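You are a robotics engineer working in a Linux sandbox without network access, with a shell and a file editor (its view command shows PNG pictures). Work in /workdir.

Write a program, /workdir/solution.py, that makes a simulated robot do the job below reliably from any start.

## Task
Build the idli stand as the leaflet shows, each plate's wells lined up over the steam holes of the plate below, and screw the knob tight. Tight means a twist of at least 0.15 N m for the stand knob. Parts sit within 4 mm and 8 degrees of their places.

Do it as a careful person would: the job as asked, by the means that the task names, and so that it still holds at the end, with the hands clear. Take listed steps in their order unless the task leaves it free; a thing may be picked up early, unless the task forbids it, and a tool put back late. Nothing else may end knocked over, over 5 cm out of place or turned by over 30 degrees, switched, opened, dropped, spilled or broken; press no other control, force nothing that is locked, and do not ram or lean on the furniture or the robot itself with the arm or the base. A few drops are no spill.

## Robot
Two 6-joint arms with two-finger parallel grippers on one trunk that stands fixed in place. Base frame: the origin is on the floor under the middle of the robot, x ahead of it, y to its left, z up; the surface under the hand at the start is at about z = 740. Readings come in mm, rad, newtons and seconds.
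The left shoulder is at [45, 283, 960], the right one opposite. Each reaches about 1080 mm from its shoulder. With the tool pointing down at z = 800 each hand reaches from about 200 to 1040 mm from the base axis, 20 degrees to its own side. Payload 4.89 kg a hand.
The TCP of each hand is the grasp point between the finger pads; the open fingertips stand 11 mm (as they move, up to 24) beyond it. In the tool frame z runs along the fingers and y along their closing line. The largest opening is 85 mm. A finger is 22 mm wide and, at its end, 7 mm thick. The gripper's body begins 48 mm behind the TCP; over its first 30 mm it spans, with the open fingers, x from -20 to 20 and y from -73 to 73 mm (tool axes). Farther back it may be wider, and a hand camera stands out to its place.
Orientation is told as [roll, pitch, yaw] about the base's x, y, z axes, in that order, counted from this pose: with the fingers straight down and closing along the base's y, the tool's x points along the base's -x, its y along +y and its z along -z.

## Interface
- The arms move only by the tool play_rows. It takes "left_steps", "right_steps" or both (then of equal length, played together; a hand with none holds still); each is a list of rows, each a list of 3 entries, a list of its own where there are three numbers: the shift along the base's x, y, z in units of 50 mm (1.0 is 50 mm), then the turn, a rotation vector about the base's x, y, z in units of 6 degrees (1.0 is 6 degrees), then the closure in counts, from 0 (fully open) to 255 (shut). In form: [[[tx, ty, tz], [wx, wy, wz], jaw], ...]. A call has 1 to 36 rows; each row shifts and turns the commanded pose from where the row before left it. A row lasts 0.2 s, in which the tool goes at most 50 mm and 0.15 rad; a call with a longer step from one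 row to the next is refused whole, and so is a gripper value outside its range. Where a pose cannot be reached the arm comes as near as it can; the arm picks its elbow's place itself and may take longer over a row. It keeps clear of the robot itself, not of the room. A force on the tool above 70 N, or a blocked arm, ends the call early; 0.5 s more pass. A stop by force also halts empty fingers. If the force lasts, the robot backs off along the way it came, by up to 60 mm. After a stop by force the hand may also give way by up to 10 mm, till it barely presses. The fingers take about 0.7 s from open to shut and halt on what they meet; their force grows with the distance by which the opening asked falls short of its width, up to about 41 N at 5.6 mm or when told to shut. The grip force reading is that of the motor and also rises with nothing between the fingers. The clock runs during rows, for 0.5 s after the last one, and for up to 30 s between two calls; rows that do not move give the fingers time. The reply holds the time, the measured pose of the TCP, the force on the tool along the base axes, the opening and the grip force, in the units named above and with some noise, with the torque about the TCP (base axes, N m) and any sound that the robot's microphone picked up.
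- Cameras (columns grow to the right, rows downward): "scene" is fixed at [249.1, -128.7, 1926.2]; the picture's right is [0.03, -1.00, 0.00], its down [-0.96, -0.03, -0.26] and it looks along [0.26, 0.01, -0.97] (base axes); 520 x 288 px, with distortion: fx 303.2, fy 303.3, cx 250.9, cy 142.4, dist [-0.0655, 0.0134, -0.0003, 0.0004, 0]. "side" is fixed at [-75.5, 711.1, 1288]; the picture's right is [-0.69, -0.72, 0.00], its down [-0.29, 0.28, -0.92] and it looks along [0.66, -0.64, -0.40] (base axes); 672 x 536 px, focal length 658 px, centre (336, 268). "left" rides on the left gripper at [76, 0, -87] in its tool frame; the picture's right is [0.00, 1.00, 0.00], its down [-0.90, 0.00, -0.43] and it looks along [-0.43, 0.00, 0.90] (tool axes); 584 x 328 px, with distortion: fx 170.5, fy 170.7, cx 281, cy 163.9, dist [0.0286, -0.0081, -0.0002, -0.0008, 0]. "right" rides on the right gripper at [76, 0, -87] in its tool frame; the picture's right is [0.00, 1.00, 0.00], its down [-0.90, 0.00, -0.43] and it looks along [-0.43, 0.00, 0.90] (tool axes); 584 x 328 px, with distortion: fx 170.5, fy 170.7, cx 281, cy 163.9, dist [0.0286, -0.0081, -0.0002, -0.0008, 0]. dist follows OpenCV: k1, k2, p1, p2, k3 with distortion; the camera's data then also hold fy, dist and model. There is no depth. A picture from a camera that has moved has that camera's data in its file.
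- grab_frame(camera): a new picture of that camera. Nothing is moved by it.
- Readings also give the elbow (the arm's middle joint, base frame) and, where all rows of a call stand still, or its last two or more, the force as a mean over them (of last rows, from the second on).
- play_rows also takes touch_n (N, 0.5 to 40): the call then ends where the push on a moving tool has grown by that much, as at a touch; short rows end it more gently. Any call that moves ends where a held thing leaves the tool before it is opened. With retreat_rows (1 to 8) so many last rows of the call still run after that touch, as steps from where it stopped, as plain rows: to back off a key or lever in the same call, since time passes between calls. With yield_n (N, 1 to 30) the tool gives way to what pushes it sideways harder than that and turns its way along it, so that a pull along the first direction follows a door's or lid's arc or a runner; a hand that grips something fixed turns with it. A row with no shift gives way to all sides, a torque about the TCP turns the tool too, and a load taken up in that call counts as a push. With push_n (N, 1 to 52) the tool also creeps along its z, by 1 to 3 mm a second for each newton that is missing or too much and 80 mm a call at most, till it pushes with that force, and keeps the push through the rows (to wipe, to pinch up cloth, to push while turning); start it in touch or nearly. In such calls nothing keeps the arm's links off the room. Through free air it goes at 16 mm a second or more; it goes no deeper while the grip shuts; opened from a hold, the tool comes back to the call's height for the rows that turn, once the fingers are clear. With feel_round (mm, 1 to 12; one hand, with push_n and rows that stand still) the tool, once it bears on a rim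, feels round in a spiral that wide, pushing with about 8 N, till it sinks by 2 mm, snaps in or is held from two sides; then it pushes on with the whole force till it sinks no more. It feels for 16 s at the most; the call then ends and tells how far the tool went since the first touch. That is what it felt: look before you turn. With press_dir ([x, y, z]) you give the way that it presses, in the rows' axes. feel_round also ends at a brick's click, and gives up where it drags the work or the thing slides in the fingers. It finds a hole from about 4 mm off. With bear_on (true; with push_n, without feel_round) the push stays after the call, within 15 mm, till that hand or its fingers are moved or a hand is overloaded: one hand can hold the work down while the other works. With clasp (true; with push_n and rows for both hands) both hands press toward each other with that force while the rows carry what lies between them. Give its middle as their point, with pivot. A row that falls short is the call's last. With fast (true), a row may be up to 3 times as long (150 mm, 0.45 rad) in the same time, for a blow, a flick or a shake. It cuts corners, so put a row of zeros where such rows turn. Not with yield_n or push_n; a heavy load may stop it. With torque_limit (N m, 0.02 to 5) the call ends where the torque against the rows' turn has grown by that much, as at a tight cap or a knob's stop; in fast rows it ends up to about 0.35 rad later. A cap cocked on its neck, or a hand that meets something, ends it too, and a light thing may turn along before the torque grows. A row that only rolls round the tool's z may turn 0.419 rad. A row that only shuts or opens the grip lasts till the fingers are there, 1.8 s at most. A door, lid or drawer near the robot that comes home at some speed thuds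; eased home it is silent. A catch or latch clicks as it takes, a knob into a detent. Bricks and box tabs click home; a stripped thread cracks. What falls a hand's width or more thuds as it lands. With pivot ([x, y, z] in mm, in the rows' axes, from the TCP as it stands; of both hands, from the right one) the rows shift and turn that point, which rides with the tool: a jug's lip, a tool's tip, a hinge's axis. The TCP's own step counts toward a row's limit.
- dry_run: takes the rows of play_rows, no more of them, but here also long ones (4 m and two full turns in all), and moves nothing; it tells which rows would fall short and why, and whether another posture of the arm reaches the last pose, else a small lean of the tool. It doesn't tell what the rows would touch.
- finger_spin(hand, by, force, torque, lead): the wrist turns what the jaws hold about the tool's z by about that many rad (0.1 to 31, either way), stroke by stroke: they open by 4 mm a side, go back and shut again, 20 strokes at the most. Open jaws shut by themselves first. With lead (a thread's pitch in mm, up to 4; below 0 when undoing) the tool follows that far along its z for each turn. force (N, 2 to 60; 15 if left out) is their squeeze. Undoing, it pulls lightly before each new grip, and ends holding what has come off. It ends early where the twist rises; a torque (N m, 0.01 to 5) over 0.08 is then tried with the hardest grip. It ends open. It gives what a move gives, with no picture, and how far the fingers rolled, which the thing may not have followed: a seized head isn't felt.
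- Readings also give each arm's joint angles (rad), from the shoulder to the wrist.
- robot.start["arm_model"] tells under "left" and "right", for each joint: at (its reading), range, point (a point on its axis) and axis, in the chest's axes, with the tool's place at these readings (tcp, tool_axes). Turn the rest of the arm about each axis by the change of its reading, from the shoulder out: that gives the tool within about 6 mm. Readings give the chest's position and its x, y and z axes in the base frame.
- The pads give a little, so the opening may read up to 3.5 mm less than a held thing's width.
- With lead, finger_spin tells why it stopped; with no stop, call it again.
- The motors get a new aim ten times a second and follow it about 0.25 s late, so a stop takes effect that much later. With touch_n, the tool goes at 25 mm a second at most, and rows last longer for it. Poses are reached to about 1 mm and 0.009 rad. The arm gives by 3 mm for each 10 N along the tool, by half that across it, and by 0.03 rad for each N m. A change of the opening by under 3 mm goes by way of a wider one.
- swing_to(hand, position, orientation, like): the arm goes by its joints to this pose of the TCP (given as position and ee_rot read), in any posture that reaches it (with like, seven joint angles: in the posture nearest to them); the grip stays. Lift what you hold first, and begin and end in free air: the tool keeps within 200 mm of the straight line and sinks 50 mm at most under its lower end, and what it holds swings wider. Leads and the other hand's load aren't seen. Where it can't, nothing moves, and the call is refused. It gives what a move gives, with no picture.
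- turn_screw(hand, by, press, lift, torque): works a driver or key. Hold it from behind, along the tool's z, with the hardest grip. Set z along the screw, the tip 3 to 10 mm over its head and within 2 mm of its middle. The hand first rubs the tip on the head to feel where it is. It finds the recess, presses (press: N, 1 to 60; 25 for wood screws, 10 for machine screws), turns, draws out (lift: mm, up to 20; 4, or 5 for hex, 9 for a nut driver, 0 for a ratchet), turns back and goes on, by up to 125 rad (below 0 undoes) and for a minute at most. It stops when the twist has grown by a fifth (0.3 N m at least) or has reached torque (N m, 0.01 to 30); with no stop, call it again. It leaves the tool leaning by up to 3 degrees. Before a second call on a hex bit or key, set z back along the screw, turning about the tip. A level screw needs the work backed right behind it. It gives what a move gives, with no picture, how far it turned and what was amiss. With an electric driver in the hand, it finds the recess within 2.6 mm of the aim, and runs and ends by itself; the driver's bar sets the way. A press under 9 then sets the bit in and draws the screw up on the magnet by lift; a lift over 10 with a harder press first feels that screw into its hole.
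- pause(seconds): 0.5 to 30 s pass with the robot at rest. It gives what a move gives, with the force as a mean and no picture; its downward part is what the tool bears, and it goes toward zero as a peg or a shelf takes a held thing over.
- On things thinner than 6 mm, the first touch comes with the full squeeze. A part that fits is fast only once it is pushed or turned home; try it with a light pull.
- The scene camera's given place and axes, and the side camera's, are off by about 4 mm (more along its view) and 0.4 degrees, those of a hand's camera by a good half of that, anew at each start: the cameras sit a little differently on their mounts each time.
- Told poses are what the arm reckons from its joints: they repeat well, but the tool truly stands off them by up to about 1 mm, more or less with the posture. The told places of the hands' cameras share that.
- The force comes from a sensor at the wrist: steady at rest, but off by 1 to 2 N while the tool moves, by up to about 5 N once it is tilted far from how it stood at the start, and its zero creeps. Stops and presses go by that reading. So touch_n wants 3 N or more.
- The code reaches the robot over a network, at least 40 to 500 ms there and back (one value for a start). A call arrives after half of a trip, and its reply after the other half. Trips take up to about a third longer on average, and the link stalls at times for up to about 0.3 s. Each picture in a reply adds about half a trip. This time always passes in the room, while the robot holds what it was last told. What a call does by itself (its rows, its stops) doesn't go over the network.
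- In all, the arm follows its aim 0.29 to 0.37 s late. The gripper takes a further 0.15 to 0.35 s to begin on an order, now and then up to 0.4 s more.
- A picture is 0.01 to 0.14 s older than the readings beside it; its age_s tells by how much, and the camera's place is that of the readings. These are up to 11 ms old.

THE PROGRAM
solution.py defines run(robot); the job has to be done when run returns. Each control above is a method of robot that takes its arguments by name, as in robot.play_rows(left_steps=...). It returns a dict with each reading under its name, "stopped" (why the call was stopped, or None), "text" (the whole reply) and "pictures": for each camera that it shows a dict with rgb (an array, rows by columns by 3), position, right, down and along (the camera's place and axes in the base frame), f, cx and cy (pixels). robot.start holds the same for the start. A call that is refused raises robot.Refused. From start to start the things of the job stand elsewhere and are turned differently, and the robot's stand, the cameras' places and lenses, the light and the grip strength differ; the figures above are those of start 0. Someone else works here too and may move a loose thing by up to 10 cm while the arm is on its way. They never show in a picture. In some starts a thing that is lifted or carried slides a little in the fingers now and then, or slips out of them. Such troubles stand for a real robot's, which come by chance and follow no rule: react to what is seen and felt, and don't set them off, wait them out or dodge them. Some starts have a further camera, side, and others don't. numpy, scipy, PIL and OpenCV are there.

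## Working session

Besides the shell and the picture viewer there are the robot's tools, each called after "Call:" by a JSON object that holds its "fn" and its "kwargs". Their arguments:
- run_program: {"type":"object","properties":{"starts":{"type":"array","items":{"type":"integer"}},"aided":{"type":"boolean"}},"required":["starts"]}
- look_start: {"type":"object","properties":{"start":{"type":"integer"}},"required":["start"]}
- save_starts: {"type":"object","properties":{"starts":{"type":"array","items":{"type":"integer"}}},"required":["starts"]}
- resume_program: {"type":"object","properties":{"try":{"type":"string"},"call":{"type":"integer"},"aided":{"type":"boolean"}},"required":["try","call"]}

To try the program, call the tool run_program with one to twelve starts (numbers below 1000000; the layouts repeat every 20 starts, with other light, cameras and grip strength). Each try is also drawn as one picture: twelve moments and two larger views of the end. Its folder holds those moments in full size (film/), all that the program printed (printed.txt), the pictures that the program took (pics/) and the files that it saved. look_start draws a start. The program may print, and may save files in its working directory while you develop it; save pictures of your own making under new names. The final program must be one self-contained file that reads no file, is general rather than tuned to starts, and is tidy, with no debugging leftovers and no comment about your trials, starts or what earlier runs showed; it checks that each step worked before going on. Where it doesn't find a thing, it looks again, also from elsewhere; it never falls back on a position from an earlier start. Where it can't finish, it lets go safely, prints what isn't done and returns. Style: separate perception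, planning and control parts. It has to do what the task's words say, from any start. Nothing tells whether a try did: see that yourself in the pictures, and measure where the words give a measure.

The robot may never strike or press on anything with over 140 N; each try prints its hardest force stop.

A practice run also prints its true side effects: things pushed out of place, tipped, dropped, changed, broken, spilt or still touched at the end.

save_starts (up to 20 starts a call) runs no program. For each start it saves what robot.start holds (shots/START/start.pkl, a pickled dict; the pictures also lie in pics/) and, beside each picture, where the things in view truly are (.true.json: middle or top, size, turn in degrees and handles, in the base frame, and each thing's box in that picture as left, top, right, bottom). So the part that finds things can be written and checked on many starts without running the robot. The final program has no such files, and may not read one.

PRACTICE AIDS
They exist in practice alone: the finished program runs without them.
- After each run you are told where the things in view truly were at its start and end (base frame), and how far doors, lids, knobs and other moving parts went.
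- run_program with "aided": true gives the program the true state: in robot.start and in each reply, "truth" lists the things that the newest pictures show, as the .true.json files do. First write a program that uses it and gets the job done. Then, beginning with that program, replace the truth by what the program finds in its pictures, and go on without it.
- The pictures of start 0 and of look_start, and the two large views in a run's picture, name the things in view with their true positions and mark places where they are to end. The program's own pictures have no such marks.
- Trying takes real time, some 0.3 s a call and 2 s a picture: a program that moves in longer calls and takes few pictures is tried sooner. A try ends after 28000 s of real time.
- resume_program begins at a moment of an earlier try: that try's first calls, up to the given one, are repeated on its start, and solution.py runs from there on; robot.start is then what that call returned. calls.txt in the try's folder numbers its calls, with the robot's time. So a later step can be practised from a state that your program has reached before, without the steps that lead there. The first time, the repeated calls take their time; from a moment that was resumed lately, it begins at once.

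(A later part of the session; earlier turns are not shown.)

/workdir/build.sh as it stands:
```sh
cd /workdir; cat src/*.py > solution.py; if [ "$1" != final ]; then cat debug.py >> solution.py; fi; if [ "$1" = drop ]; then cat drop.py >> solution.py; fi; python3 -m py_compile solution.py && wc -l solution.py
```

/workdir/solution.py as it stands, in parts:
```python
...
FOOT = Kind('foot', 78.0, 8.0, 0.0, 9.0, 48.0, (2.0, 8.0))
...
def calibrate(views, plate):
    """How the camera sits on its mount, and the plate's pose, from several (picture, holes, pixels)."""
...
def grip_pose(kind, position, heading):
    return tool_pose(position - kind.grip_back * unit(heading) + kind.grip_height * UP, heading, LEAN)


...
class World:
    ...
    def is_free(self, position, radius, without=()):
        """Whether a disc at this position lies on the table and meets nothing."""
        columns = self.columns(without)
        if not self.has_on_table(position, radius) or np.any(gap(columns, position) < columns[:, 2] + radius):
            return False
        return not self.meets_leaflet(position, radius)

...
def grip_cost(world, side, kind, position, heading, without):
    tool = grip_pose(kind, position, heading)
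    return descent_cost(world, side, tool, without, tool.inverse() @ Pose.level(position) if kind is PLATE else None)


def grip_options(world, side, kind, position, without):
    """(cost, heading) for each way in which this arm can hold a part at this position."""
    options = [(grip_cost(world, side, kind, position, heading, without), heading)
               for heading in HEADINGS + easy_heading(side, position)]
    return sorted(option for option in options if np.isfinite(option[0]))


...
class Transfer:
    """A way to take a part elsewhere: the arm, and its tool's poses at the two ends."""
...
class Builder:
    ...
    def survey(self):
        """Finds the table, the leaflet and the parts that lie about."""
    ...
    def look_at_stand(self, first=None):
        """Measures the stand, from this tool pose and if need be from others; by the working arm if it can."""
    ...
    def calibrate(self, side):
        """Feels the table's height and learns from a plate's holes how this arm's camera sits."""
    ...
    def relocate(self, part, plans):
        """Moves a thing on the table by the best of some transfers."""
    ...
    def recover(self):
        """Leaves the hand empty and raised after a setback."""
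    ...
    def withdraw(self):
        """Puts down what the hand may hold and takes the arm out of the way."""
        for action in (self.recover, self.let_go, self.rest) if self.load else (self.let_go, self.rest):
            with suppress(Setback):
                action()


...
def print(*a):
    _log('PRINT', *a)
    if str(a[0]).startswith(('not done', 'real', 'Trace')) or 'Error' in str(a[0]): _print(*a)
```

```bash
cd /workdir && sed -n 331,730p src/4_job.py
```

```text
        arm.move(tool)
        if arm.lower(tool.position[2] - 35, pace=2.5):
            world.table_z = arm.height - FINGERTIP
            for part in [world.stand, *world.loose]:
                part.pose = part.pose.at_height(world.table_z)
        arm.move(tool)
        arm.jaw = JAW_READY

    # ---- Picking up and setting down -----------------------------------------------------------------

    def choose(self, plans, kind):
        """The best of some transfers that the robot's own check allows. Its arm is then the one at work."""
        refusals = dict.fromkeys(SIDES, 0)
        for plan in sorted(plans, key=lambda plan: plan.cost + 1.5 * sum(map(plan.resembles, self.failed_plans))):
            if refusals[plan.side] < 8:
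                self.use(plan.side)
                start, end = self.raised(plan.pick), self.raised(plan.put)
                there, across = (next(plan_routes(self.world, plan.side, *ends), None)
                                 for ends in ((self.raised(self.arm.aim), start), (start, end)))
                if there and across and self.arm.would_reach(there, [plan.pick], [start], across, [plan.put]):
                    self.plan = plan
                    return plan
                refusals[plan.side] += 1
        self.rest()
        raise Setback(f'no arm can carry the {kind.name}')

    def approach(self, kind, grip):
        """Brings the open fingers to just over a grip."""
        self.arm.jaw = ready_jaw(kind)
        self.travel(self.raised(grip))
        self.arm.move(grip.shifted(30 * UP), pace=35)

    def grasp(self, kind, grip, slack=0.0, in_a_well=False):
        """Feels its way down to a grip and shuts the fingers; tells whether they hold such a part."""
        arm = self.arm
        for spare in (9, 4.5, None) if in_a_well else (None,):     # narrower fingers get deeper into a well
            if not arm.lower(grip.position[2], touch=4, pace=5):
                break
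            if arm.height > grip.position[2] + (15 if in_a_well else 3):
                raise Setback(f'the fingers met something over the {kind.name}')
            arm.move(arm.aim.shifted(0.8 * UP))
            if spare:
                arm.set_jaw(jaw_for(2 * kind.radius + spare))
        arm.set_jaw(JAW_SHUT)
        return arm.holds(kind, slack)

    def pick(self, part, grip, check=True):
        """Takes hold of a part that has just been looked at."""
        arm, kind = self.arm, part.kind
        self.approach(kind, grip)
        if check and not stands_at(arm.look(), part):
            raise Setback(f'the {kind.name} is no longer under the hand')
        if not self.grasp(kind, grip, 0 if check else 8, part.perched and kind is not PLATE):
            if arm.opening < 2 and not check and part in self.world.loose:
                self.lose(part)
            raise Setback(f'the fingers closed to {arm.opening} mm, which is no {kind.name}')
        hold = arm.tool.inverse() @ part.pose
        self.load = Load(part, hold.shifted([0, -arm.tool.inverse().place(part.middle)[1], 0]), [arm.tool])
        if part in self.world.loose:
            self.world.loose.remove(part)
        if kind is PLATE:
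            self.load.hold = self.held_plate(arm.look()) or self.load.hold

    def held_plate(self, picture):
        found = measure_plate(picture, picture.tool @ self.load.hold, reach=8, firmness=IN_THE_HAND)
        return found and picture.tool.inverse() @ found[0]

    def let_go(self):
        """Opens the fingers and takes the hand away, back and up."""
        arm = self.arm
        arm.set_jaw(min(arm.jaw, ready_jaw(KNOB if arm.opening > 24 else SPACER)))
        self.load = None
        if arm.height < self.world.table_z + TRAVEL_HEIGHT - 10:
            arm.move(backed_off(arm.aim), pace=20)
        self.rise()

    def set_down(self, tool):
        """Takes the load to where the tool has this pose, feels for the table and lets go."""
        arm, load = self.arm, self.load
        kind = load.part.kind
        if kind is FOOT:
            arm.move(arm.aim.shifted(10 * UP), tool.shifted(10 * UP), pace=10)
        else:
            self.travel(self.raised(tool))
            arm.move(tool.shifted(30 * UP), pace=30)
        arm.lower(tool.position[2] - 6, pace=4)
        part = load.part
        part.pose, part.perched, part.checked = tool @ load.hold, False, False
        if kind is FOOT:
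            part.pose = Pose.level(self.world.on_table(part.position), part.pose.yaw)
        else:
            self.world.loose.append(part)
        self.let_go()

    def relocate(self, part, plans):
        """Moves a thing on the table by the best of some transfers."""
        world, kind = self.world, part.kind
        plan = self.choose(plans, kind)
        standing = part.upright and kind in (PLATE, FOOT)
        grip = self.locate(part, plan.pick) if standing else plan.pick
        part.checked, self.stand_seen_by = False, None
        self.pick(part, grip, check=standing and not (kind is FOOT and world.stack))
        self.load.havens.append(plan.put)
        if kind is PLATE:
            self.arm.move(self.arm.aim.shifted(way_out(world, part)), pace=10)
        self.set_down(plan.put)
        self.surveyed = self.searched = False

    def make_room(self):
        """Moves one thing that has fallen, is in the way or can't be fetched from where it is."""
        for part, plans in clearing_moves(self.world):
            if plans and part.upright and part.kind in (SPACER, KNOB):
                self.inspect(part)
                plans = plan_rearranging(self.world, part)
            if plans:
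                print(f"{'moving' if part.upright else 'picking up'} a {part.kind.name} before going on")
                return self.relocate(part, plans)
        self.tidy = True

    # ---- Building ------------------------------------------------------------------------------------

    def fit_next(self):
        """Brings the next part of the leaflet's order onto the rod."""
        world = self.world
        level = len(world.stack)
        kind, seat = BUILD_ORDER[level], world.seat(level)
        parts = [part for part in world.loose if part.kind is kind]
        if not parts:
            self.not_found(kind)
        part = min(parts, key=lambda part: (not (part.upright and plan_fitting(world, part, seat, (part,))),
                                            gap(part.middle, seat.position)))
        plans = plan_fitting(world, part, seat, (part,)) if part.upright else []
        if not plans:
            self.lose(part, 'cannot be fetched from where it seems to be')
        plan = self.choose(plans, kind)
        if kind is PLATE:
            if self.stand_seen_by != plan.side:
                self.look_at_stand(self.raised(plan.put))
                if self.askew:
                    return
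            self.locate(part, plan.pick)
            plans = plan_fitting(world, part, world.seat(level), (part,))
            plan = self.choose([other for other in plans if other.side == plan.side], kind)
        self.pick(part, self.locate(part, plan.pick))
        over = self.raised(plan.put)
        self.travel(beside(world, plan.side, over, self.arm.aim, self.load.hold) if kind is PLATE else over)
        self.check_before_threading()
        self.thread(plan.put)

    def check_before_threading(self):
        """Looks where the stand is, and whether a plate still sits in the fingers as it did."""
        world, load = self.world, self.load
        picture = self.arm.look()
        if load.part.kind is not PLATE:
            return self.find_stand(picture)
        hold = self.held_plate(picture)
        slide = hold and load.hold.inverse() @ hold
        if not hold or np.linalg.norm(slide.place(HUB) - HUB) > 3 or slide.tilt > 0.06:
            raise Setback('the plate has slid in the fingers')
        if np.linalg.norm(slide.place(HUB) - HUB) > 1.8 or abs(slide.yaw) > 0.03:
            load.hold = hold
        picture.hide((picture.tool @ hold).place(ring(PLATE.radius + 2, RIM_TOP)))
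        level = world.top_plate_level()
        kind, expected = (FOOT, world.stand.pose) if level is None else (PLATE, world.seat(level))
        pose, fitting, seen = measure_outline(picture, kind, expected, (5, 3, 2))
        if seen > 0.1 and (fitting < 0.3 or gap(pose.position, expected.position) > 7):
            self.stand_seen_by = None
            raise Setback('the stand is not where it was')

    def seated_tool(self, near, level):
        """The tool pose, close to this one, at which the load sits on a level's seat."""
        seat, hold = self.world.seat(level), self.load.hold
        yaw = (near @ hold).yaw
        if self.load.part.kind is PLATE:
            yaw += wrap(seat.yaw - yaw, QUARTER)
        return Pose.level(seat.position, yaw) @ hold.inverse()

    def thread(self, near):
        """Lowers the load over the rod until it rests on its seat, and lets go."""
        world, arm, kind = self.world, self.arm, self.load.part.kind
        tool = self.seated_tool(near, len(world.stack))
        seat_z = tool.position[2]
        entry_z = seat_z + world.table_z + ROD_TOP - world.seat(len(world.stack)).position[2] - kind.mouth
        inside_z = entry_z - (5.5 if kind is KNOB else 10)
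        arm.move(self.raised(tool), tool.at_height(entry_z + 12), pace=25)
        arm.trim()
        arm.lower(max(entry_z - 14, seat_z - 5), touch=3, pace=2.5)
        if inside_z < arm.height < entry_z + 10:
            arm.feel_for_hole()
        if arm.height > inside_z:
            raise Setback(f'the {kind.name} did not find the rod')
        if arm.height > seat_z + 1.5 and not arm.lower(seat_z - 8, touch=4, pace=5):
            raise Setback(f'the {kind.name} met no seat')
        if arm.height > seat_z + 15:
            raise Setback(f'the {kind.name} stuck on the rod')
        self.left_on_rod = 'seated'
        self.let_go()

    def check_seat(self):
        """Makes sure that the part which left the hand at the rod sits on its seat."""
        world = self.world
        level = len(world.stack)
        kind, seat = BUILD_ORDER[level], world.seat(level)
        if kind is PLATE:
            views = [self.arm.aim] + viewing_poses(world, self.arm.side, world.stand.position, 2)
            there = next(filter(None, (plate_on_seat(self.look_from(tool), seat) for tool in views)), None)
        else:
            self.look_at_stand(self.arm.aim if self.left_on_rod == 'seated' else None)
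            unmoved = gap(seat.position, world.stand.position) < 6
            there = self.left_on_rod == 'seated' and unmoved or self.feel_seat(kind)
        self.left_on_rod = None
        if there:
            world.stack.append(kind)
            print(f'{kind.name} fitted, part {level + 1} of {len(BUILD_ORDER)}')
        if there and kind is PLATE:
            self.note_stand(there, MOST_ASKEW)
        if not there or kind is PLATE:
            self.lost_at, self.surveyed, self.searched = seat.position, False, False

    def feel_seat(self, kind):
        """Whether the fingers find a part of this kind on the next seat."""
        world = self.world
        seat, there = world.seat(len(world.stack)), False
        for _, heading in grip_options(world, self.arm.side, kind, seat.position, (world.stand,))[:1]:
            grip = grip_pose(kind, seat.position, heading)
            self.approach(kind, grip)
            with suppress(Setback):
                there = self.grasp(kind, grip)
            self.let_go()
        return there

    def turn_plate(self):
        """Lifts the top plate just off its seat, turns it till its wells line up and sets it down again."""
        world = self.world
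        level = world.top_plate_level()
        plate = Part(PLATE, world.seat(level).nudged([0, 0, 0, 0, 0, self.askew]))
        plans = plan_turning(world, plate, -self.askew)
        plan = self.choose([plan for plan in plans if plan.side == self.arm.side] or plans, PLATE)
        if self.stand_seen_by != plan.side:
            return self.look_at_stand(self.raised(plan.pick))
        print(f'turning the top plate, which is {abs(np.degrees(self.askew)):.0f} degrees off')
        arm, self.stand_seen_by = self.arm, None
        self.pick(plate, plan.pick, check=False)
        tool, self.load = self.seated_tool(plan.put, level), None
        axis = arm.aim.inverse() @ Pose.level(plate.position)
        angle = wrap(attitude(tool)[2] - attitude(arm.aim)[2])
        arm.move(*[Pose.level(plate.position + 4 * UP, step) @ axis.inverse() for step in np.linspace(0, angle, 7)])
        arm.lower(tool.position[2] - 6, pace=2.5)
        self.let_go()

    # ---- Screwing the knob down ----------------------------------------------------------------------

    def tighten(self):
        """Screws the knob down stroke by stroke, pressing on it so that the stand can't turn along."""
        world = self.world
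        side = screwing_side(world)
        if side is None:
            raise Unfinished('the knob is out of reach')
        self.use(side)
        arm = self.arm
        arm.jaw = JAW_READY
        self.look_at_stand()
        tool = tool_pose(world.stand.position + KNOB_GRIP_HEIGHT * UP, easy_heading(side, world.stand.position), 0)
        self.travel(self.raised(tool))
        if arm.lower(tool.position[2], touch=4, pace=5):
            raise Setback('the fingers met the knob')
        arm.roll(STROKE - arm.roll_position(), 0.41)
        turned, seated = 0.0, False
        while turned < 70:
            self.grip_knob()
            start = arm.roll_position()
            if seated and self.draw_tight():
                self.tight = True
                arm.set_jaw(JAW_READY)
                return self.rise()
            seated = self.turn_knob(briskly=turned < 26)
            turned += start - arm.roll_position()
            arm.set_jaw(JAW_READY)
            arm.aim = arm.tool
            arm.move(tool_pose([*arm.tool.position[:2], tool.position[2]], attitude(arm.tool)[2], 0))
            arm.roll((STROKE + 0.05 - arm.roll_position()) // KNOB_LOBE * KNOB_LOBE, 0.41)
        raise Unfinished('the knob turns without getting tight')

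    def grip_knob(self):
        """Shuts the fingers on the knob so that each pad bears on two lobes; on a single one it would slip."""
        arm = self.arm
        for last in (False, False, True):
            arm.set_jaw(JAW_SHUT)
            if arm.opening < KNOB.radius:
                self.world.stack.pop()
            if not arm.holds(KNOB):
                raise Setback(f'the fingers closed to {arm.opening} mm, which is no knob')
            if arm.opening < KNOB_ACROSS_FLATS + 0.8 or last:
                return
            arm.set_jaw(JAW_READY)
            arm.roll(-KNOB_LOBE / 2.5, 0.41)

    def turn_knob(self, briskly):
        """Turns the knob as far as the wrist goes; tells whether a rising twist ended that early."""
        arm = self.arm
        pace, push = (0.25, 8) if briskly else (0.08, 20)
        while arm.roll_position() > 0.3 - STROKE:
            if not arm.roll(max(-STROKE - arm.roll_position(), -35.9 * pace), pace, push_n=push, torque_limit=0.18):
                return True
        return False

    def draw_tight(self):
        """Turns the seated knob on in small steps; tells whether it then holds the twist."""
        arm = self.arm
        free, twists = arm.free_twist, []
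        for _ in range(25):
            twists.append(arm.press(25, roll=-0.06) - free)
            twist = np.median(twists[-3:])
            if len(twists) >= 3 and twist > TIGHT_AIM:
                break
        print(f'twist on the knob: {twist:.2f} N m')
        return twist > TIGHT_ENOUGH

    # ---- The whole -----------------------------------------------------------------------------------

    def recover(self):
        """Leaves the hand empty and raised after a setback."""
        world, arm, load = self.world, self.arm, self.load
        if load and not self.left_on_rod:
            kind = load.part.kind
            arm.set_jaw(arm.jaw)
            if arm.holds(kind, slack=6):
                load.havens.reverse()
                return self.set_down(load.havens[0])
            self.lost_at = (arm.tool @ load.hold).position
            if gap(self.lost_at, world.stand.position) < 60 and kind in BUILD_ORDER[len(world.stack):][:1]:
                self.left_on_rod = 'maybe'
        self.let_go()

    def step(self):
        """Does what is most pressing."""
        world = self.world
        unchecked = [part for part in world.loose if not part.checked]
        if self.left_on_rod:
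            self.check_seat()
        elif world.lacking() and not self.surveyed:
            self.survey()
        elif world.stand is None:
            self.not_found(FOOT)
        elif self.uncalibrated:
            self.calibrate(self.uncalibrated.pop())
        elif unchecked:
            self.inspect(max(unchecked, key=lambda part: part.kind.radius))
        elif not self.tidy:
            self.make_room()
        elif self.stand_seen_by is None and self.setbacks:
            self.look_at_stand()
        elif world.missing(PLATE):
            self.not_found(PLATE)
        elif world.lacking() and not self.searched:
            self.search_supports()
        elif self.askew and KNOB not in world.stack:
            self.turn_plate()
        elif len(world.stack) < len(BUILD_ORDER):
            self.fit_next()
        else:
            self.tighten()

    def build(self):
        upset = False
        for _ in range(MOST_STEPS):
            try:
                if upset:
                    self.recover()
                upset, self.plan = False, None
                self.step()
            except Setback as setback:
                print(f'setback: {setback}')
                self.failed_plans += [self.plan] if self.plan else []
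                self.setbacks, upset = self.setbacks + 1, True
                self.surveyed, self.searched, self.tidy, self.stand_seen_by = False, False, False, None
            if self.tight:
                return
            if self.setbacks > MOST_SETBACKS:
                break
        raise Unfinished('too many setbacks')

    def withdraw(self):
        """Puts down what the hand may hold and takes the arm out of the way."""
        for action in (self.recover, self.let_go, self.rest) if self.load else (self.let_go, self.rest):
            with suppress(Setback):
                action()


def run(robot):
    builder = Builder(robot)
    try:
        builder.build()
        print('the stand is built and its knob is tight')
    except Unfinished as reason:
        todo = [kind.name for kind in BUILD_ORDER[len(builder.world.stack):]]
        print(f"not done ({reason}): {'fitting ' + ', '.join(todo) + ' and ' if todo else ''}tightening the knob")
    builder.withdraw()
```

```bash
cd /workdir && sh build.sh final && python3 undef.py; cp -r src src_021; cp solution.py sol_022.py; python3 smoke.py 021_start41 60 2>&1 | tail -5
```

```text
2090 solution.py
unused ['run']
unused defs []
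attr? self FINER 556
attr? self FINER 556
attr? self FINER 558
long []
limit
```

Call:
{"fn": "run_program", "kwargs": {"starts": [100,101,102,103,104,105,106,107,108,109,110,111]}}

```text
start 100: the program ran to its end; ended at 482 s after 328 calls; force stops 0; side effects: none; picture: runs/022_start100/film.png
truly, at the start (base frame, mm): idli stand foot middle [421.0, -176.0, 811.0], turned -25.0 degrees; spacer middle [466.0, -582.0, 750.0], turned 72.0 degrees; four-well plate middle [688.0, 98.0, 754.0], turned -128.0 degrees; spacer middle [627.0, -498.0, 750.0], turned 119.0 degrees; four-well plate middle [653.0, -282.0, 754.0], turned -76.0 degrees; spacer middle [452.0, -372.0, 750.0], turned -176.0 degrees; four-well plate middle [769.0, 370.0, 754.0], turned 170.0 degrees; stand knob middle [819.0, -76.0, 753.0], turned -137.0 degrees
truly, at the end (base frame, mm): idli stand foot middle [417.0, -179.0, 811.0], turned -29.0 degrees; spacer middle [417.0, -179.0, 838.0], turned 122.0 degrees; four-well plate middle [417.0, -179.0, 814.0], turned -164.0 degrees; spacer middle [417.0, -179.0, 798.0], turned 120.0 degrees; four-well plate middle [418.0, -178.0, 774.0], turned -120.0 degrees; spacer middle [417.0, -179.0, 758.0], turned -138.0 degrees; four-well plate middle [417.0, -179.0, 854.0], turned 152.0 degrees; stand knob middle [417.0, -179.0, 881.0], turned 140.0 degrees
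spacer fitted, part 1 of 7
plate fitted, part 2 of 7
spacer fitted, part 3 of 7
plate fitted, part 4 of 7
spacer fitted, part 5 of 7
plate fitted, part 6 of 7
knob fitted, part 7 of 7
twist on the knob: 0.37 N m
the stand is built and its knob is tight

start 101: the program ran to its end; ended at 1461 s after 1005 calls; force stops 0; side effects: none; picture: runs/022_start101/film.png
truly, at the start (base frame, mm): idli stand foot middle [609.0, 304.0, 811.0], turned -152.0 degrees; spacer middle [780.0, -378.0, 750.0], turned -97.0 degrees; four-well plate middle [871.0, 115.0, 754.0], turned -63.0 degrees; spacer middle [651.0, -446.0, 750.0], turned -132.0 degrees; four-well plate middle [678.0, -204.0, 754.0], turned -88.0 degrees; spacer middle [602.0, -340.0, 750.0], turned -134.0 degrees; four-well plate middle [964.0, 431.0, 754.0], turned -104.0 degrees; stand knob middle [836.0, -147.0, 753.0], turned -70.0 degrees
truly, at the end (base frame, mm): idli stand foot middle [612.0, 301.0, 811.0], turned -155.0 degrees; spacer middle [613.0, 301.0, 798.0], turned -35.0 degrees; four-well plate middle [613.0, 300.0, 814.0], turned -21.0 degrees; spacer middle [613.0, 301.0, 838.0], turned 2.0 degrees; four-well plate middle [613.0, 300.0, 854.0], turned -65.0 degrees; spacer middle [612.0, 301.0, 758.0], turned -87.0 degrees; four-well plate middle [613.0, 300.0, 774.0], turned -65.0 degrees; stand knob middle [612.0, 301.0, 881.0], turned -73.0 degrees
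spacer fitted, part 1 of 7
plate fitted, part 2 of 7
spacer fitted, part 3 of 7
setback: the plate has slid in the fingers
setback: a part slipped out of the left hand
setback: a part slipped out of the left hand
plate fitted, part 4 of 7
setback: a part slipped out of the right hand
picking up a spacer before going on
setback: a part slipped out of the right hand
picking up a spacer before going on
setback: a spacer is not where it was
picking up a spacer before going on
picking up a spacer before going on
setback: a part slipped out of the right hand
picking up a spacer before going on
spacer fitted, part 5 of 7
setback: a part slipped out of the left hand
setback: the plate has slid in the fingers
plate fitted, part 6 of 7
knob fitted, part 7 of 7
twist on the knob: 0.33 N m
the stand is built and its knob is tight

start 102: the program ran to its end; ended at 545 s after 346 calls; force stops 0; side effects: none; picture: runs/022_start102/film.png
truly, at the start (base frame, mm): idli stand foot middle [753.0, -10.0, 811.0], turned -81.0 degrees; spacer middle [604.0, -378.0, 750.0], turned -179.0 degrees; four-well plate middle [794.0, 189.0, 754.0], turned -91.0 degrees; spacer middle [842.0, -226.0, 750.0], turned 160.0 degrees; four-well plate middle [624.0, -236.0, 754.0], turned -165.0 degrees; spacer middle [792.0, -462.0, 750.0], turned -145.0 degrees; four-well plate middle [839.0, 463.0, 754.0], turned -164.0 degrees; stand knob middle [782.0, -378.0, 753.0], turned 28.0 degrees; leaflet middle [986.0, -208.0, 873.0], turned -92.0 degrees
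truly, at the end (base frame, mm): idli stand foot middle [752.0, -11.0, 811.0], turned -82.0 degrees; spacer middle [753.0, -11.0, 798.0], turned -179.0 degrees; four-well plate middle [752.0, -11.0, 774.0], turned -84.0 degrees; spacer middle [752.0, -11.0, 758.0], turned -155.0 degrees; four-well plate middle [752.0, -10.0, 814.0], turned -129.0 degrees; spacer middle [752.0, -10.0, 838.0], turned -142.0 degrees; four-well plate middle [752.0, -11.0, 854.0], turned -173.0 degrees; stand knob middle [752.0, -11.0, 881.0], turned 0.0 degrees
spacer fitted, part 1 of 7
plate fitted, part 2 of 7
spacer fitted, part 3 of 7
plate fitted, part 4 of 7
spacer fitted, part 5 of 7
plate fitted, part 6 of 7
knob fitted, part 7 of 7
twist on the knob: 0.33 N m
the stand is built and its knob is tight

start 103: the program ran to its end; ended at 727 s after 371 calls; force stops 0; side effects: none; picture: runs/022_start103/film.png
truly, at the start (base frame, mm): idli stand foot middle [467.0, -17.0, 811.0], turned 173.0 degrees; spacer middle [678.0, -492.0, 750.0], turned 9.0 degrees; four-well plate middle [803.0, 110.0, 754.0], turned -5.0 degrees; spacer middle [467.0, -209.0, 750.0], turned 132.0 degrees; four-well plate middle [634.0, -283.0, 754.0], turned -37.0 degrees; spacer middle [794.0, -495.0, 750.0], turned 37.0 degrees; four-well plate middle [684.0, 388.0, 754.0], turned 172.0 degrees; stand knob middle [823.0, -362.0, 753.0], turned 122.0 degrees; leaflet middle [964.0, -421.0, 873.0], turned -90.0 degrees
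truly, at the end (base frame, mm): idli stand foot middle [468.0, -15.0, 811.0], turned 172.0 degrees; spacer middle [469.0, -14.0, 798.0], turned 47.0 degrees; four-well plate middle [469.0, -14.0, 814.0], turned -53.0 degrees; spacer middle [469.0, -15.0, 758.0], turned 158.0 degrees; four-well plate middle [469.0, -15.0, 774.0], turned -7.0 degrees; spacer middle [468.0, -14.0, 838.0], turned 67.0 degrees; four-well plate middle [469.0, -15.0, 854.0], turned 83.0 degrees; stand knob middle [468.0, -15.0, 881.0], turned 107.0 degrees
spacer fitted, part 1 of 7
plate fitted, part 2 of 7
spacer fitted, part 3 of 7
plate fitted, part 4 of 7
turning the top plate, which is 5 degrees off
spacer fitted, part 5 of 7
plate fitted, part 6 of 7
knob fitted, part 7 of 7
twist on the knob: 0.33 N m
the stand is built and its knob is tight

start 104: the program ran to its end; ended at 744 s after 507 calls; force stops 0; side effects: none; picture: runs/022_start104/film.png
truly, at the start (base frame, mm): idli stand foot middle [714.0, -79.0, 811.0], turned -104.0 degrees; spacer middle [843.0, -441.0, 750.0], turned -80.0 degrees; four-well plate middle [709.0, 168.0, 754.0], turned -95.0 degrees; spacer middle [514.0, -405.0, 750.0], turned 126.0 degrees; four-well plate middle [685.0, -322.0, 754.0], turned -104.0 degrees; spacer middle [864.0, -366.0, 750.0], turned 31.0 degrees; four-well plate middle [817.0, 427.0, 754.0], turned 21.0 degrees; stand knob middle [753.0, -486.0, 753.0], turned 173.0 degrees; leaflet middle [999.0, -340.0, 873.0], turned -92.0 degrees
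truly, at the end (base frame, mm): idli stand foot middle [714.0, -84.0, 811.0], turned -104.0 degrees; spacer middle [714.0, -84.0, 758.0], turned -66.0 degrees; four-well plate middle [714.0, -84.0, 814.0], turned -152.0 degrees; spacer middle [714.0, -84.0, 798.0], turned -162.0 degrees; four-well plate middle [714.0, -84.0, 774.0], turned -106.0 degrees; spacer middle [714.0, -84.0, 838.0], turned 64.0 degrees; four-well plate middle [714.0, -84.0, 854.0], turned -17.0 degrees; stand knob middle [714.0, -84.0, 881.0], turned 157.0 degrees
setback: the spacer is no longer under the hand
setback: a spacer is not where it was
setback: a part slipped out of the right hand
picking up a spacer before going on
picking up a spacer before going on
spacer fitted, part 1 of 7
plate fitted, part 2 of 7
spacer fitted, part 3 of 7
plate fitted, part 4 of 7
spacer fitted, part 5 of 7
plate fitted, part 6 of 7
knob fitted, part 7 of 7
twist on the knob: 0.34 N m
the stand is built and its knob is tight

start 105: the program ran to its end; ended at 749 s after 505 calls; force stops 0; side effects: none; picture: runs/022_start105/film.png
truly, at the start (base frame, mm): idli stand foot middle [926.0, 159.0, 811.0], turned -174.0 degrees; spacer middle [849.0, -464.0, 750.0], turned 112.0 degrees; four-well plate middle [572.0, 84.0, 754.0], turned -116.0 degrees; spacer middle [722.0, -301.0, 750.0], turned 131.0 degrees; four-well plate middle [680.0, -488.0, 754.0], turned 49.0 degrees; spacer middle [494.0, -274.0, 750.0], turned -19.0 degrees; four-well plate middle [859.0, 393.0, 754.0], turned 91.0 degrees; stand knob middle [800.0, -26.0, 753.0], turned 154.0 degrees; leaflet middle [1003.0, -354.0, 873.0], turned -94.0 degrees
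truly, at the end (base frame, mm): idli stand foot middle [881.0, 136.0, 811.0], turned -175.0 degrees; spacer middle [880.0, 137.0, 838.0], turned 168.0 degrees; four-well plate middle [880.0, 136.0, 814.0], turned -130.0 degrees; spacer middle [880.0, 136.0, 758.0], turned 168.0 degrees; four-well plate middle [880.0, 136.0, 854.0], turned 96.0 degrees; spacer middle [880.0, 136.0, 798.0], turned -57.0 degrees; four-well plate middle [881.0, 136.0, 774.0], turned 95.0 degrees; stand knob middle [881.0, 136.0, 881.0], turned 101.0 degrees
moving a foot before going on
moving a foot before going on
setback: the spacer is no longer under the hand
setback: a spacer is not where it was
spacer fitted, part 1 of 7
plate fitted, part 2 of 7
turning the top plate, which is 10 degrees off
setback: a part slipped out of the left hand
picking up a spacer before going on
spacer fitted, part 3 of 7
plate fitted, part 4 of 7
spacer fitted, part 5 of 7
plate fitted, part 6 of 7
knob fitted, part 7 of 7
twist on the knob: 0.37 N m
the stand is built and its knob is tight

start 106: the program ran to its end; ended at 866 s after 599 calls; force stops 0; side effects: none; picture: runs/022_start106/film.png
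truly, at the start (base frame, mm): idli stand foot middle [725.0, -171.0, 811.0], turned -88.0 degrees; spacer middle [815.0, -642.0, 750.0], turned 82.0 degrees; four-well plate middle [638.0, 58.0, 754.0], turned -68.0 degrees; spacer middle [498.0, -490.0, 750.0], turned -171.0 degrees; four-well plate middle [771.0, -398.0, 754.0], turned -167.0 degrees; spacer middle [591.0, -526.0, 750.0], turned -28.0 degrees; four-well plate middle [982.0, 75.0, 754.0], turned -145.0 degrees; stand knob middle [844.0, -203.0, 753.0], turned -79.0 degrees; leaflet middle [1041.0, -408.0, 873.0], turned -94.0 degrees
truly, at the end (base frame, mm): idli stand foot middle [725.0, -177.0, 811.0], turned -89.0 degrees; spacer middle [725.0, -177.0, 838.0], turned 114.0 degrees; four-well plate middle [724.0, -177.0, 814.0], turned -47.0 degrees; spacer middle [725.0, -177.0, 798.0], turned -99.0 degrees; four-well plate middle [725.0, -176.0, 774.0], turned 178.0 degrees; spacer middle [725.0, -177.0, 758.0], turned 10.0 degrees; four-well plate middle [725.0, -177.0, 854.0], turned 177.0 degrees; stand knob middle [725.0, -177.0, 881.0], turned -154.0 degrees
setback: a part slipped out of the right hand
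picking up a spacer before going on
picking up a spacer before going on
moving a knob before going on
setback: a part slipped out of the right hand
spacer fitted, part 1 of 7
plate fitted, part 2 of 7
spacer fitted, part 3 of 7
plate fitted, part 4 of 7
spacer fitted, part 5 of 7
plate fitted, part 6 of 7
knob fitted, part 7 of 7
twist on the knob: 0.33 N m
the stand is built and its knob is tight

start 107: the program ran to its end; ended at 576 s after 335 calls; force stops 0; side effects: none; picture: runs/022_start107/film.png
truly, at the start (base frame, mm): idli stand foot middle [576.0, -145.0, 811.0], turned -158.0 degrees; spacer middle [774.0, -388.0, 750.0], turned 100.0 degrees; four-well plate middle [632.0, 92.0, 754.0], turned -106.0 degrees; spacer middle [389.0, -208.0, 750.0], turned -72.0 degrees; four-well plate middle [638.0, -397.0, 754.0], turned 173.0 degrees; spacer middle [505.0, -511.0, 750.0], turned 164.0 degrees; four-well plate middle [847.0, 338.0, 754.0], turned 168.0 degrees; stand knob middle [797.0, -315.0, 753.0], turned -151.0 degrees; leaflet middle [949.0, -363.0, 873.0], turned -95.0 degrees
truly, at the end (base frame, mm): idli stand foot middle [581.0, -145.0, 811.0], turned -163.0 degrees; spacer middle [581.0, -146.0, 798.0], turned 102.0 degrees; four-well plate middle [581.0, -146.0, 774.0], turned -164.0 degrees; spacer middle [581.0, -145.0, 758.0], turned -64.0 degrees; four-well plate middle [581.0, -145.0, 814.0], turned 151.0 degrees; spacer middle [582.0, -145.0, 838.0], turned -114.0 degrees; four-well plate middle [582.0, -145.0, 854.0], turned 107.0 degrees; stand knob middle [581.0, -145.0, 881.0], turned 160.0 degrees
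spacer fitted, part 1 of 7
plate fitted, part 2 of 7
spacer fitted, part 3 of 7
plate fitted, part 4 of 7
spacer fitted, part 5 of 7
plate fitted, part 6 of 7
knob fitted, part 7 of 7
twist on the knob: 0.37 N m
the stand is built and its knob is tight

start 108: the program ran to its end; ended at 1000 s after 527 calls; force stops 0; side effects: none; picture: runs/022_start108/film.png
truly, at the start (base frame, mm): idli stand foot middle [649.0, -62.0, 811.0], turned -82.0 degrees; spacer middle [472.0, -368.0, 750.0], turned -93.0 degrees; four-well plate middle [704.0, 158.0, 754.0], turned 99.0 degrees; spacer middle [345.0, -301.0, 750.0], turned 60.0 degrees; four-well plate middle [648.0, -305.0, 754.0], turned -102.0 degrees; spacer middle [814.0, -391.0, 750.0], turned -21.0 degrees; four-well plate middle [808.0, 409.0, 754.0], turned -115.0 degrees; stand knob middle [814.0, -162.0, 753.0], turned -81.0 degrees; leaflet middle [952.0, -344.0, 873.0], turned -91.0 degrees
truly, at the end (base frame, mm): idli stand foot middle [651.0, -67.0, 811.0], turned -82.0 degrees; spacer middle [651.0, -68.0, 758.0], turned -18.0 degrees; four-well plate middle [651.0, -67.0, 774.0], turned 97.0 degrees; spacer middle [651.0, -68.0, 838.0], turned 148.0 degrees; four-well plate middle [651.0, -67.0, 814.0], turned -39.0 degrees; spacer middle [651.0, -68.0, 798.0], turned -11.0 degrees; four-well plate middle [651.0, -68.0, 854.0], turned -172.0 degrees; stand knob middle [651.0, -67.0, 881.0], turned -173.0 degrees
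spacer fitted, part 1 of 7
setback: the plate has slid in the fingers
plate fitted, part 2 of 7
spacer fitted, part 3 of 7
plate fitted, part 4 of 7
setback: a part slipped out of the left hand
picking up a spacer before going on
spacer fitted, part 5 of 7
setback: a part slipped out of the left hand
plate fitted, part 6 of 7
turning the top plate, which is 5 degrees off
knob fitted, part 7 of 7
twist on the knob: 0.41 N m
the stand is built and its knob is tight

start 109: the program ran to its end; ended at 478 s after 337 calls; force stops 0; side effects: none; picture: runs/022_start109/film.png
truly, at the start (base frame, mm): idli stand foot middle [460.0, -39.0, 811.0], turned -61.0 degrees; spacer middle [465.0, -326.0, 750.0], turned 174.0 degrees; four-well plate middle [566.0, 256.0, 754.0], turned 123.0 degrees; spacer middle [482.0, -412.0, 750.0], turned 0.0 degrees; four-well plate middle [663.0, -294.0, 754.0], turned -49.0 degrees; spacer middle [471.0, -279.0, 750.0], turned 2.0 degrees; four-well plate middle [881.0, 85.0, 754.0], turned -116.0 degrees; stand knob middle [792.0, -505.0, 753.0], turned -108.0 degrees
truly, at the end (base frame, mm): idli stand foot middle [460.0, -35.0, 811.0], turned -61.0 degrees; spacer middle [461.0, -34.0, 798.0], turned 176.0 degrees; four-well plate middle [461.0, -35.0, 774.0], turned 119.0 degrees; spacer middle [460.0, -34.0, 838.0], turned 89.0 degrees; four-well plate middle [461.0, -34.0, 814.0], turned -17.0 degrees; spacer middle [461.0, -35.0, 758.0], turned 73.0 degrees; four-well plate middle [460.0, -34.0, 854.0], turned -152.0 degrees; stand knob middle [460.0, -35.0, 881.0], turned -130.0 degrees
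spacer fitted, part 1 of 7
plate fitted, part 2 of 7
spacer fitted, part 3 of 7
plate fitted, part 4 of 7
spacer fitted, part 5 of 7
plate fitted, part 6 of 7
knob fitted, part 7 of 7
twist on the knob: 0.35 N m
the stand is built and its knob is tight

start 110: the program ran to its end; ended at 716 s after 423 calls; force stops 0; side effects: none; picture: runs/022_start110/film.png
truly, at the start (base frame, mm): idli stand foot middle [578.0, 42.0, 811.0], turned -99.0 degrees; spacer middle [676.0, -399.0, 750.0], turned 125.0 degrees; four-well plate middle [565.0, 255.0, 754.0], turned -80.0 degrees; spacer middle [540.0, -405.0, 750.0], turned -70.0 degrees; four-well plate middle [567.0, -193.0, 754.0], turned -77.0 degrees; spacer middle [409.0, -63.0, 750.0], turned -1.0 degrees; four-well plate middle [724.0, 506.0, 754.0], turned -142.0 degrees; stand knob middle [746.0, 64.0, 753.0], turned -158.0 degrees; leaflet middle [850.0, -220.0, 873.0], turned -89.0 degrees
truly, at the end (base frame, mm): idli stand foot middle [580.0, 42.0, 811.0], turned -100.0 degrees; spacer middle [581.0, 42.0, 838.0], turned -119.0 degrees; four-well plate middle [580.0, 42.0, 774.0], turned -101.0 degrees; spacer middle [581.0, 42.0, 798.0], turned 0.0 degrees; four-well plate middle [581.0, 42.0, 814.0], turned -57.0 degrees; spacer middle [581.0, 42.0, 758.0], turned 9.0 degrees; four-well plate middle [581.0, 42.0, 854.0], turned 168.0 degrees; stand knob middle [580.0, 42.0, 881.0], turned -133.0 degrees
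spacer fitted, part 1 of 7
plate fitted, part 2 of 7
spacer fitted, part 3 of 7
plate fitted, part 4 of 7
setback: a part slipped out of the right hand
picking up a spacer before going on
picking up a spacer before going on
spacer fitted, part 5 of 7
plate fitted, part 6 of 7
knob fitted, part 7 of 7
twist on the knob: 0.38 N m
the stand is built and its knob is tight

start 111: the program ran to its end; ended at 736 s after 398 calls; force stops 0; side effects: none; picture: runs/022_start111/film.png
truly, at the start (base frame, mm): idli stand foot middle [498.0, -68.0, 811.0], turned -85.0 degrees; spacer middle [491.0, -460.0, 750.0], turned 156.0 degrees; four-well plate middle [427.0, 157.0, 754.0], turned 95.0 degrees; spacer middle [282.0, -443.0, 750.0], turned -179.0 degrees; four-well plate middle [466.0, -330.0, 754.0], turned 8.0 degrees; spacer middle [630.0, -437.0, 750.0], turned 81.0 degrees; four-well plate middle [759.0, -2.0, 754.0], turned -13.0 degrees; stand knob middle [699.0, -508.0, 753.0], turned -7.0 degrees; leaflet middle [830.0, -362.0, 873.0], turned -90.0 degrees
truly, at the end (base frame, mm): idli stand foot middle [505.0, -67.0, 811.0], turned -89.0 degrees; spacer middle [505.0, -67.0, 758.0], turned -105.0 degrees; four-well plate middle [505.0, -67.0, 774.0], turned 92.0 degrees; spacer middle [505.0, -67.0, 838.0], turned -12.0 degrees; four-well plate middle [505.0, -67.0, 814.0], turned 47.0 degrees; spacer middle [505.0, -67.0, 798.0], turned 73.0 degrees; four-well plate middle [505.0, -67.0, 854.0], turned 2.0 degrees; stand knob middle [505.0, -67.0, 881.0], turned -58.0 degrees
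spacer fitted, part 1 of 7
plate fitted, part 2 of 7
spacer fitted, part 3 of 7
plate fitted, part 4 of 7
spacer fitted, part 5 of 7
setback: a part slipped out of the left hand
plate fitted, part 6 of 7
knob fitted, part 7 of 7
twist on the knob: 0.37 N m
the stand is built and its knob is tight
```

View /workdir/runs/022_start105/film.png

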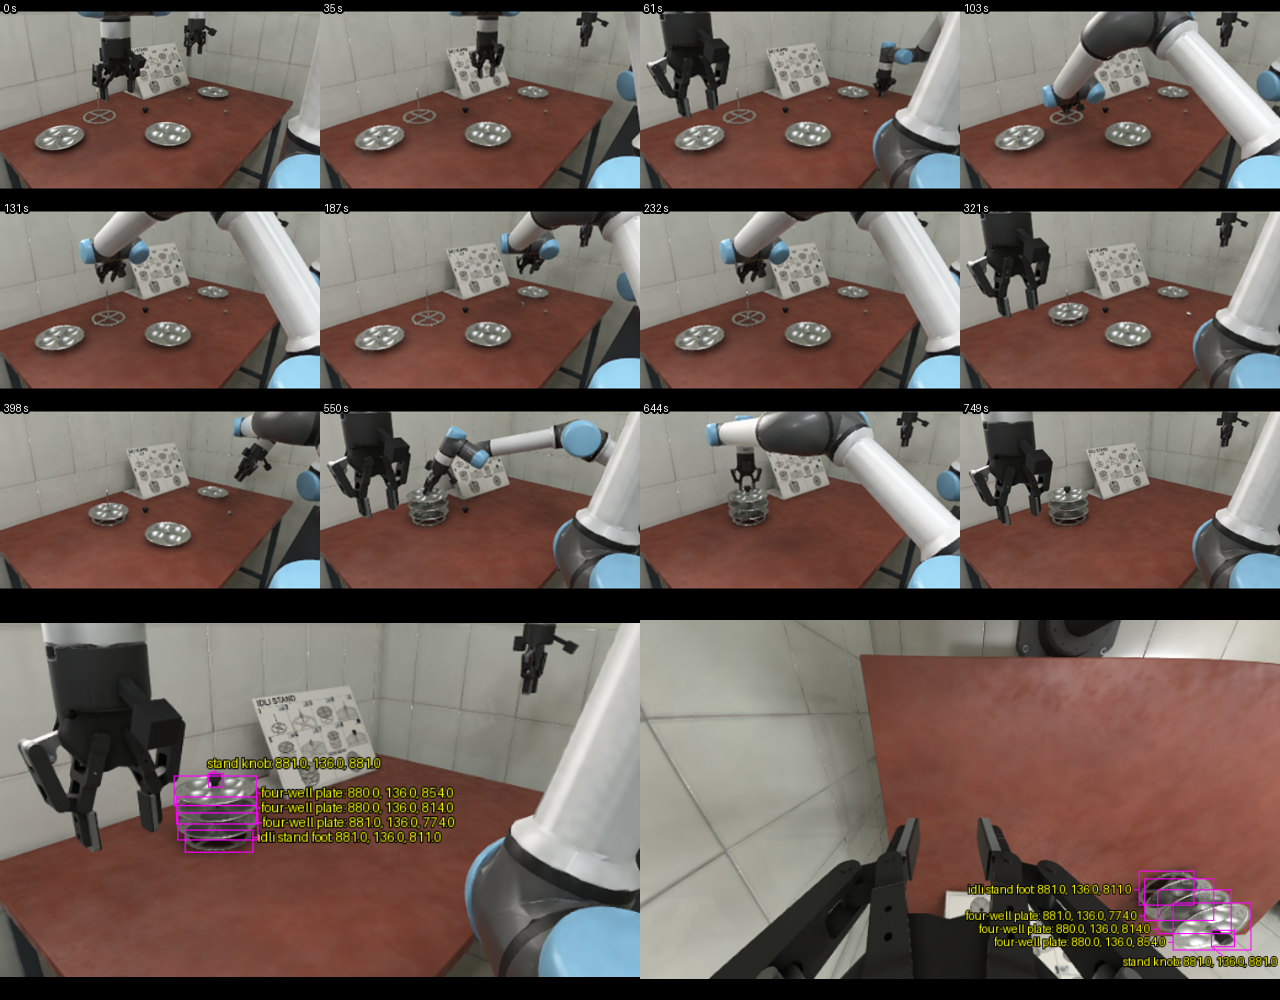

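```bash
cd /workdir && ls runs/022_start105 runs/022_start105/film && head -c 1500 runs/022_start105/calls.txt; grep -c . runs/022_start105/calls.txt
```

```text
runs/022_start105:
calls.txt
film
film.png
pics
printed.txt
solution.py

runs/022_start105/film:
00_0s.png
01_35s.png
02_61s.png
03_103s.png
04_131s.png
05_187s.png
06_232s.png
07_321s.png
08_398s.png
09_550s.png
10_644s.png
11_749s.png
1 0.1 s dry_run
2 2.3 s play_rows
3 2.5 s grab_frame
4 2.8 s dry_run
5 4.6 s play_rows
6 4.8 s grab_frame
7 5.0 s dry_run
8 6.6 s play_rows
9 6.8 s grab_frame
10 7.1 s dry_run
11 10.0 s play_rows
12 10.2 s dry_run
13 12.0 s play_rows
14 12.2 s grab_frame
15 12.4 s dry_run
16 14.2 s play_rows
17 14.4 s grab_frame
18 14.7 s dry_run
19 16.3 s play_rows
20 16.5 s grab_frame
21 21.4 s dry_run
22 23.6 s play_rows
23 25.6 s play_rows
24 27.9 s play_rows
25 29.1 s play_rows
26 30.3 s play_rows
27 32.5 s play_rows
28 32.7 s dry_run
29 34.9 s play_rows
30 35.1 s grab_frame
31 35.5 s dry_run
32 38.7 s play_rows
33 38.9 s grab_frame
34 39.2 s dry_run
35 42.4 s play_rows
36 42.6 s grab_frame
37 43.0 s dry_run
38 45.7 s play_rows
39 45.9 s grab_frame
40 46.2 s dry_run
41 49.4 s play_rows
42 49.6 s grab_frame
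43 50.0 s dry_run
44 53.6 s play_rows
45 53.8 s dry_run
46 55.8 s play_rows
47 57.8 s play_rows
48 60.0 s play_rows
49 61.2 s play_rows
50 62.4 s play_rows
51 64.6 s play_rows
52 64.8 s dry_run
53 67.2 s play_rows
54 67.3 s grab_frame
55 67.8 s dry_run
56 71.0 s play_rows
57 71.2 s grab_frame
58 71.5 s dry_run
59 74.7 s play_rows
60 74.9 s grab_frame
61 75.2 s dry_run
62 78.0 s play_rows
63 78.2 s grab_frame
64 78.5 s dry_run
65 81.7 s play_rows
66 81.9 s grab_frame
67 83.2 s dry_run
68 86.0 s play_rows
69 86.2 s dry_run
70 86.3 s dry_run
71 91.4 s play_rows
72 91.6 s grab_frame
73 91.9 s dry_run
74 93.9 s play_rows
75 95.7 s play_rows
76 95.9 s grab_frame
77 98.0 s play_rows
78 99.6 s505
```

```bash
cd /workdir && cat > movetest.py <<'EOF'


def run(robot):
    b = Builder(robot)
    w = b.world
    b.survey()
    b.calibrate('left')
    stand = w.stand
    spot = stand.position + (-130, 30, 0)
    print('free', w.is_free(spot, 85, (stand,)))
    plans = sorted(Transfer(cost + grip_cost(w, side, FOOT, spot, h, (stand,)), side, grip_pose(FOOT, stand.position, h), grip_pose(FOOT, spot, h))
             for side in SIDES for cost, h in grip_options(w, side, FOOT, stand.position, (stand,)))
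    try:
        b.relocate(stand, [p for p in plans if np.isfinite(p.cost)])
    except Setback as e:
        print(e)
    b.withdraw()
EOF
cat src/*.py movetest.py > solution.py && python3 -m py_compile solution.py
```

```text
(no output)
```

Call:
{"fn": "run_program", "kwargs": {"starts": [5], "aided": true}}

```text
start 5: the program ran to its end; ended at 119 s after 95 calls; force stops 0; side effects: none; picture: runs/023_start5/film.png
truly, at the start (base frame, mm): idli stand foot middle [926.0, 159.0, 811.0], turned -174.0 degrees; spacer middle [850.0, -463.0, 750.0], turned 112.0 degrees; four-well plate middle [571.0, 84.0, 754.0], turned -116.0 degrees; spacer middle [722.0, -301.0, 750.0], turned 131.0 degrees; four-well plate middle [681.0, -488.0, 754.0], turned 49.0 degrees; spacer middle [494.0, -274.0, 750.0], turned -19.0 degrees; four-well plate middle [859.0, 393.0, 754.0], turned 91.0 degrees; stand knob middle [800.0, -25.0, 753.0], turned 154.0 degrees; leaflet middle [1003.0, -354.0, 873.0], turned -94.0 degrees
truly, at the end (base frame, mm): idli stand foot middle [986.0, 163.0, 811.0], turned -174.0 degrees; spacer middle [850.0, -463.0, 750.0], turned 112.0 degrees; four-well plate middle [571.0, 84.0, 754.0], turned -116.0 degrees; spacer middle [722.0, -301.0, 750.0], turned 131.0 degrees; four-well plate middle [681.0, -488.0, 754.0], turned 49.0 degrees; spacer middle [494.0, -274.0, 750.0], turned -19.0 degrees; four-well plate middle [859.0, 393.0, 754.0], turned 91.0 degrees; stand knob middle [800.0, -25.0, 753.0], turned 154.0 degrees
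free True
the foot is no longer under the hand
```

```bash
cd /workdir && cat > movetest.py <<'EOF'


def run(robot):
    b = Builder(robot)
    w = b.world
    b.survey()
    b.calibrate('left')
    spot = w.stand.position + (-130, 30, 0)
    for _ in range(3):
        stand = w.stand
        plans = sorted(Transfer(cost + grip_cost(w, side, FOOT, spot, h, (stand,)), side, grip_pose(FOOT, stand.position, h), grip_pose(FOOT, spot, h))
                 for side in SIDES for cost, h in grip_options(w, side, FOOT, stand.position, (stand,)))
        try:
            b.relocate(stand, [p for p in plans if np.isfinite(p.cost)])
            break
        except Setback as e:
            print(e)
            b.recover()
            b.look_at_stand()
    b.withdraw()
EOF
cat src/*.py movetest.py > solution.py && python3 -m py_compile solution.py
```

```text
(no output)
```

Call:
{"fn": "run_program", "kwargs": {"starts": [5], "aided": true}}

```text
start 5: the program ran to its end; ended at 132 s after 101 calls; force stops 0; side effects: none; picture: runs/024_start5/film.png
truly, at the start (base frame, mm): idli stand foot middle [926.0, 159.0, 811.0], turned -174.0 degrees; spacer middle [850.0, -463.0, 750.0], turned 112.0 degrees; four-well plate middle [571.0, 84.0, 754.0], turned -116.0 degrees; spacer middle [722.0, -301.0, 750.0], turned 131.0 degrees; four-well plate middle [681.0, -488.0, 754.0], turned 49.0 degrees; spacer middle [494.0, -274.0, 750.0], turned -19.0 degrees; four-well plate middle [859.0, 393.0, 754.0], turned 91.0 degrees; stand knob middle [800.0, -25.0, 753.0], turned 154.0 degrees; leaflet middle [1003.0, -354.0, 873.0], turned -94.0 degrees
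truly, at the end (base frame, mm): idli stand foot middle [794.0, 189.0, 811.0], turned -174.0 degrees; spacer middle [850.0, -463.0, 750.0], turned 112.0 degrees; four-well plate middle [571.0, 84.0, 754.0], turned -116.0 degrees; spacer middle [722.0, -301.0, 750.0], turned 131.0 degrees; four-well plate middle [681.0, -488.0, 754.0], turned 49.0 degrees; spacer middle [494.0, -274.0, 750.0], turned -19.0 degrees; four-well plate middle [859.0, 393.0, 754.0], turned 91.0 degrees; stand knob middle [800.0, -25.0, 753.0], turned 154.0 degrees
```

```bash
cd /workdir && sh build.sh final && cmp solution.py sol_022.py
```

```text
2090 solution.py
```

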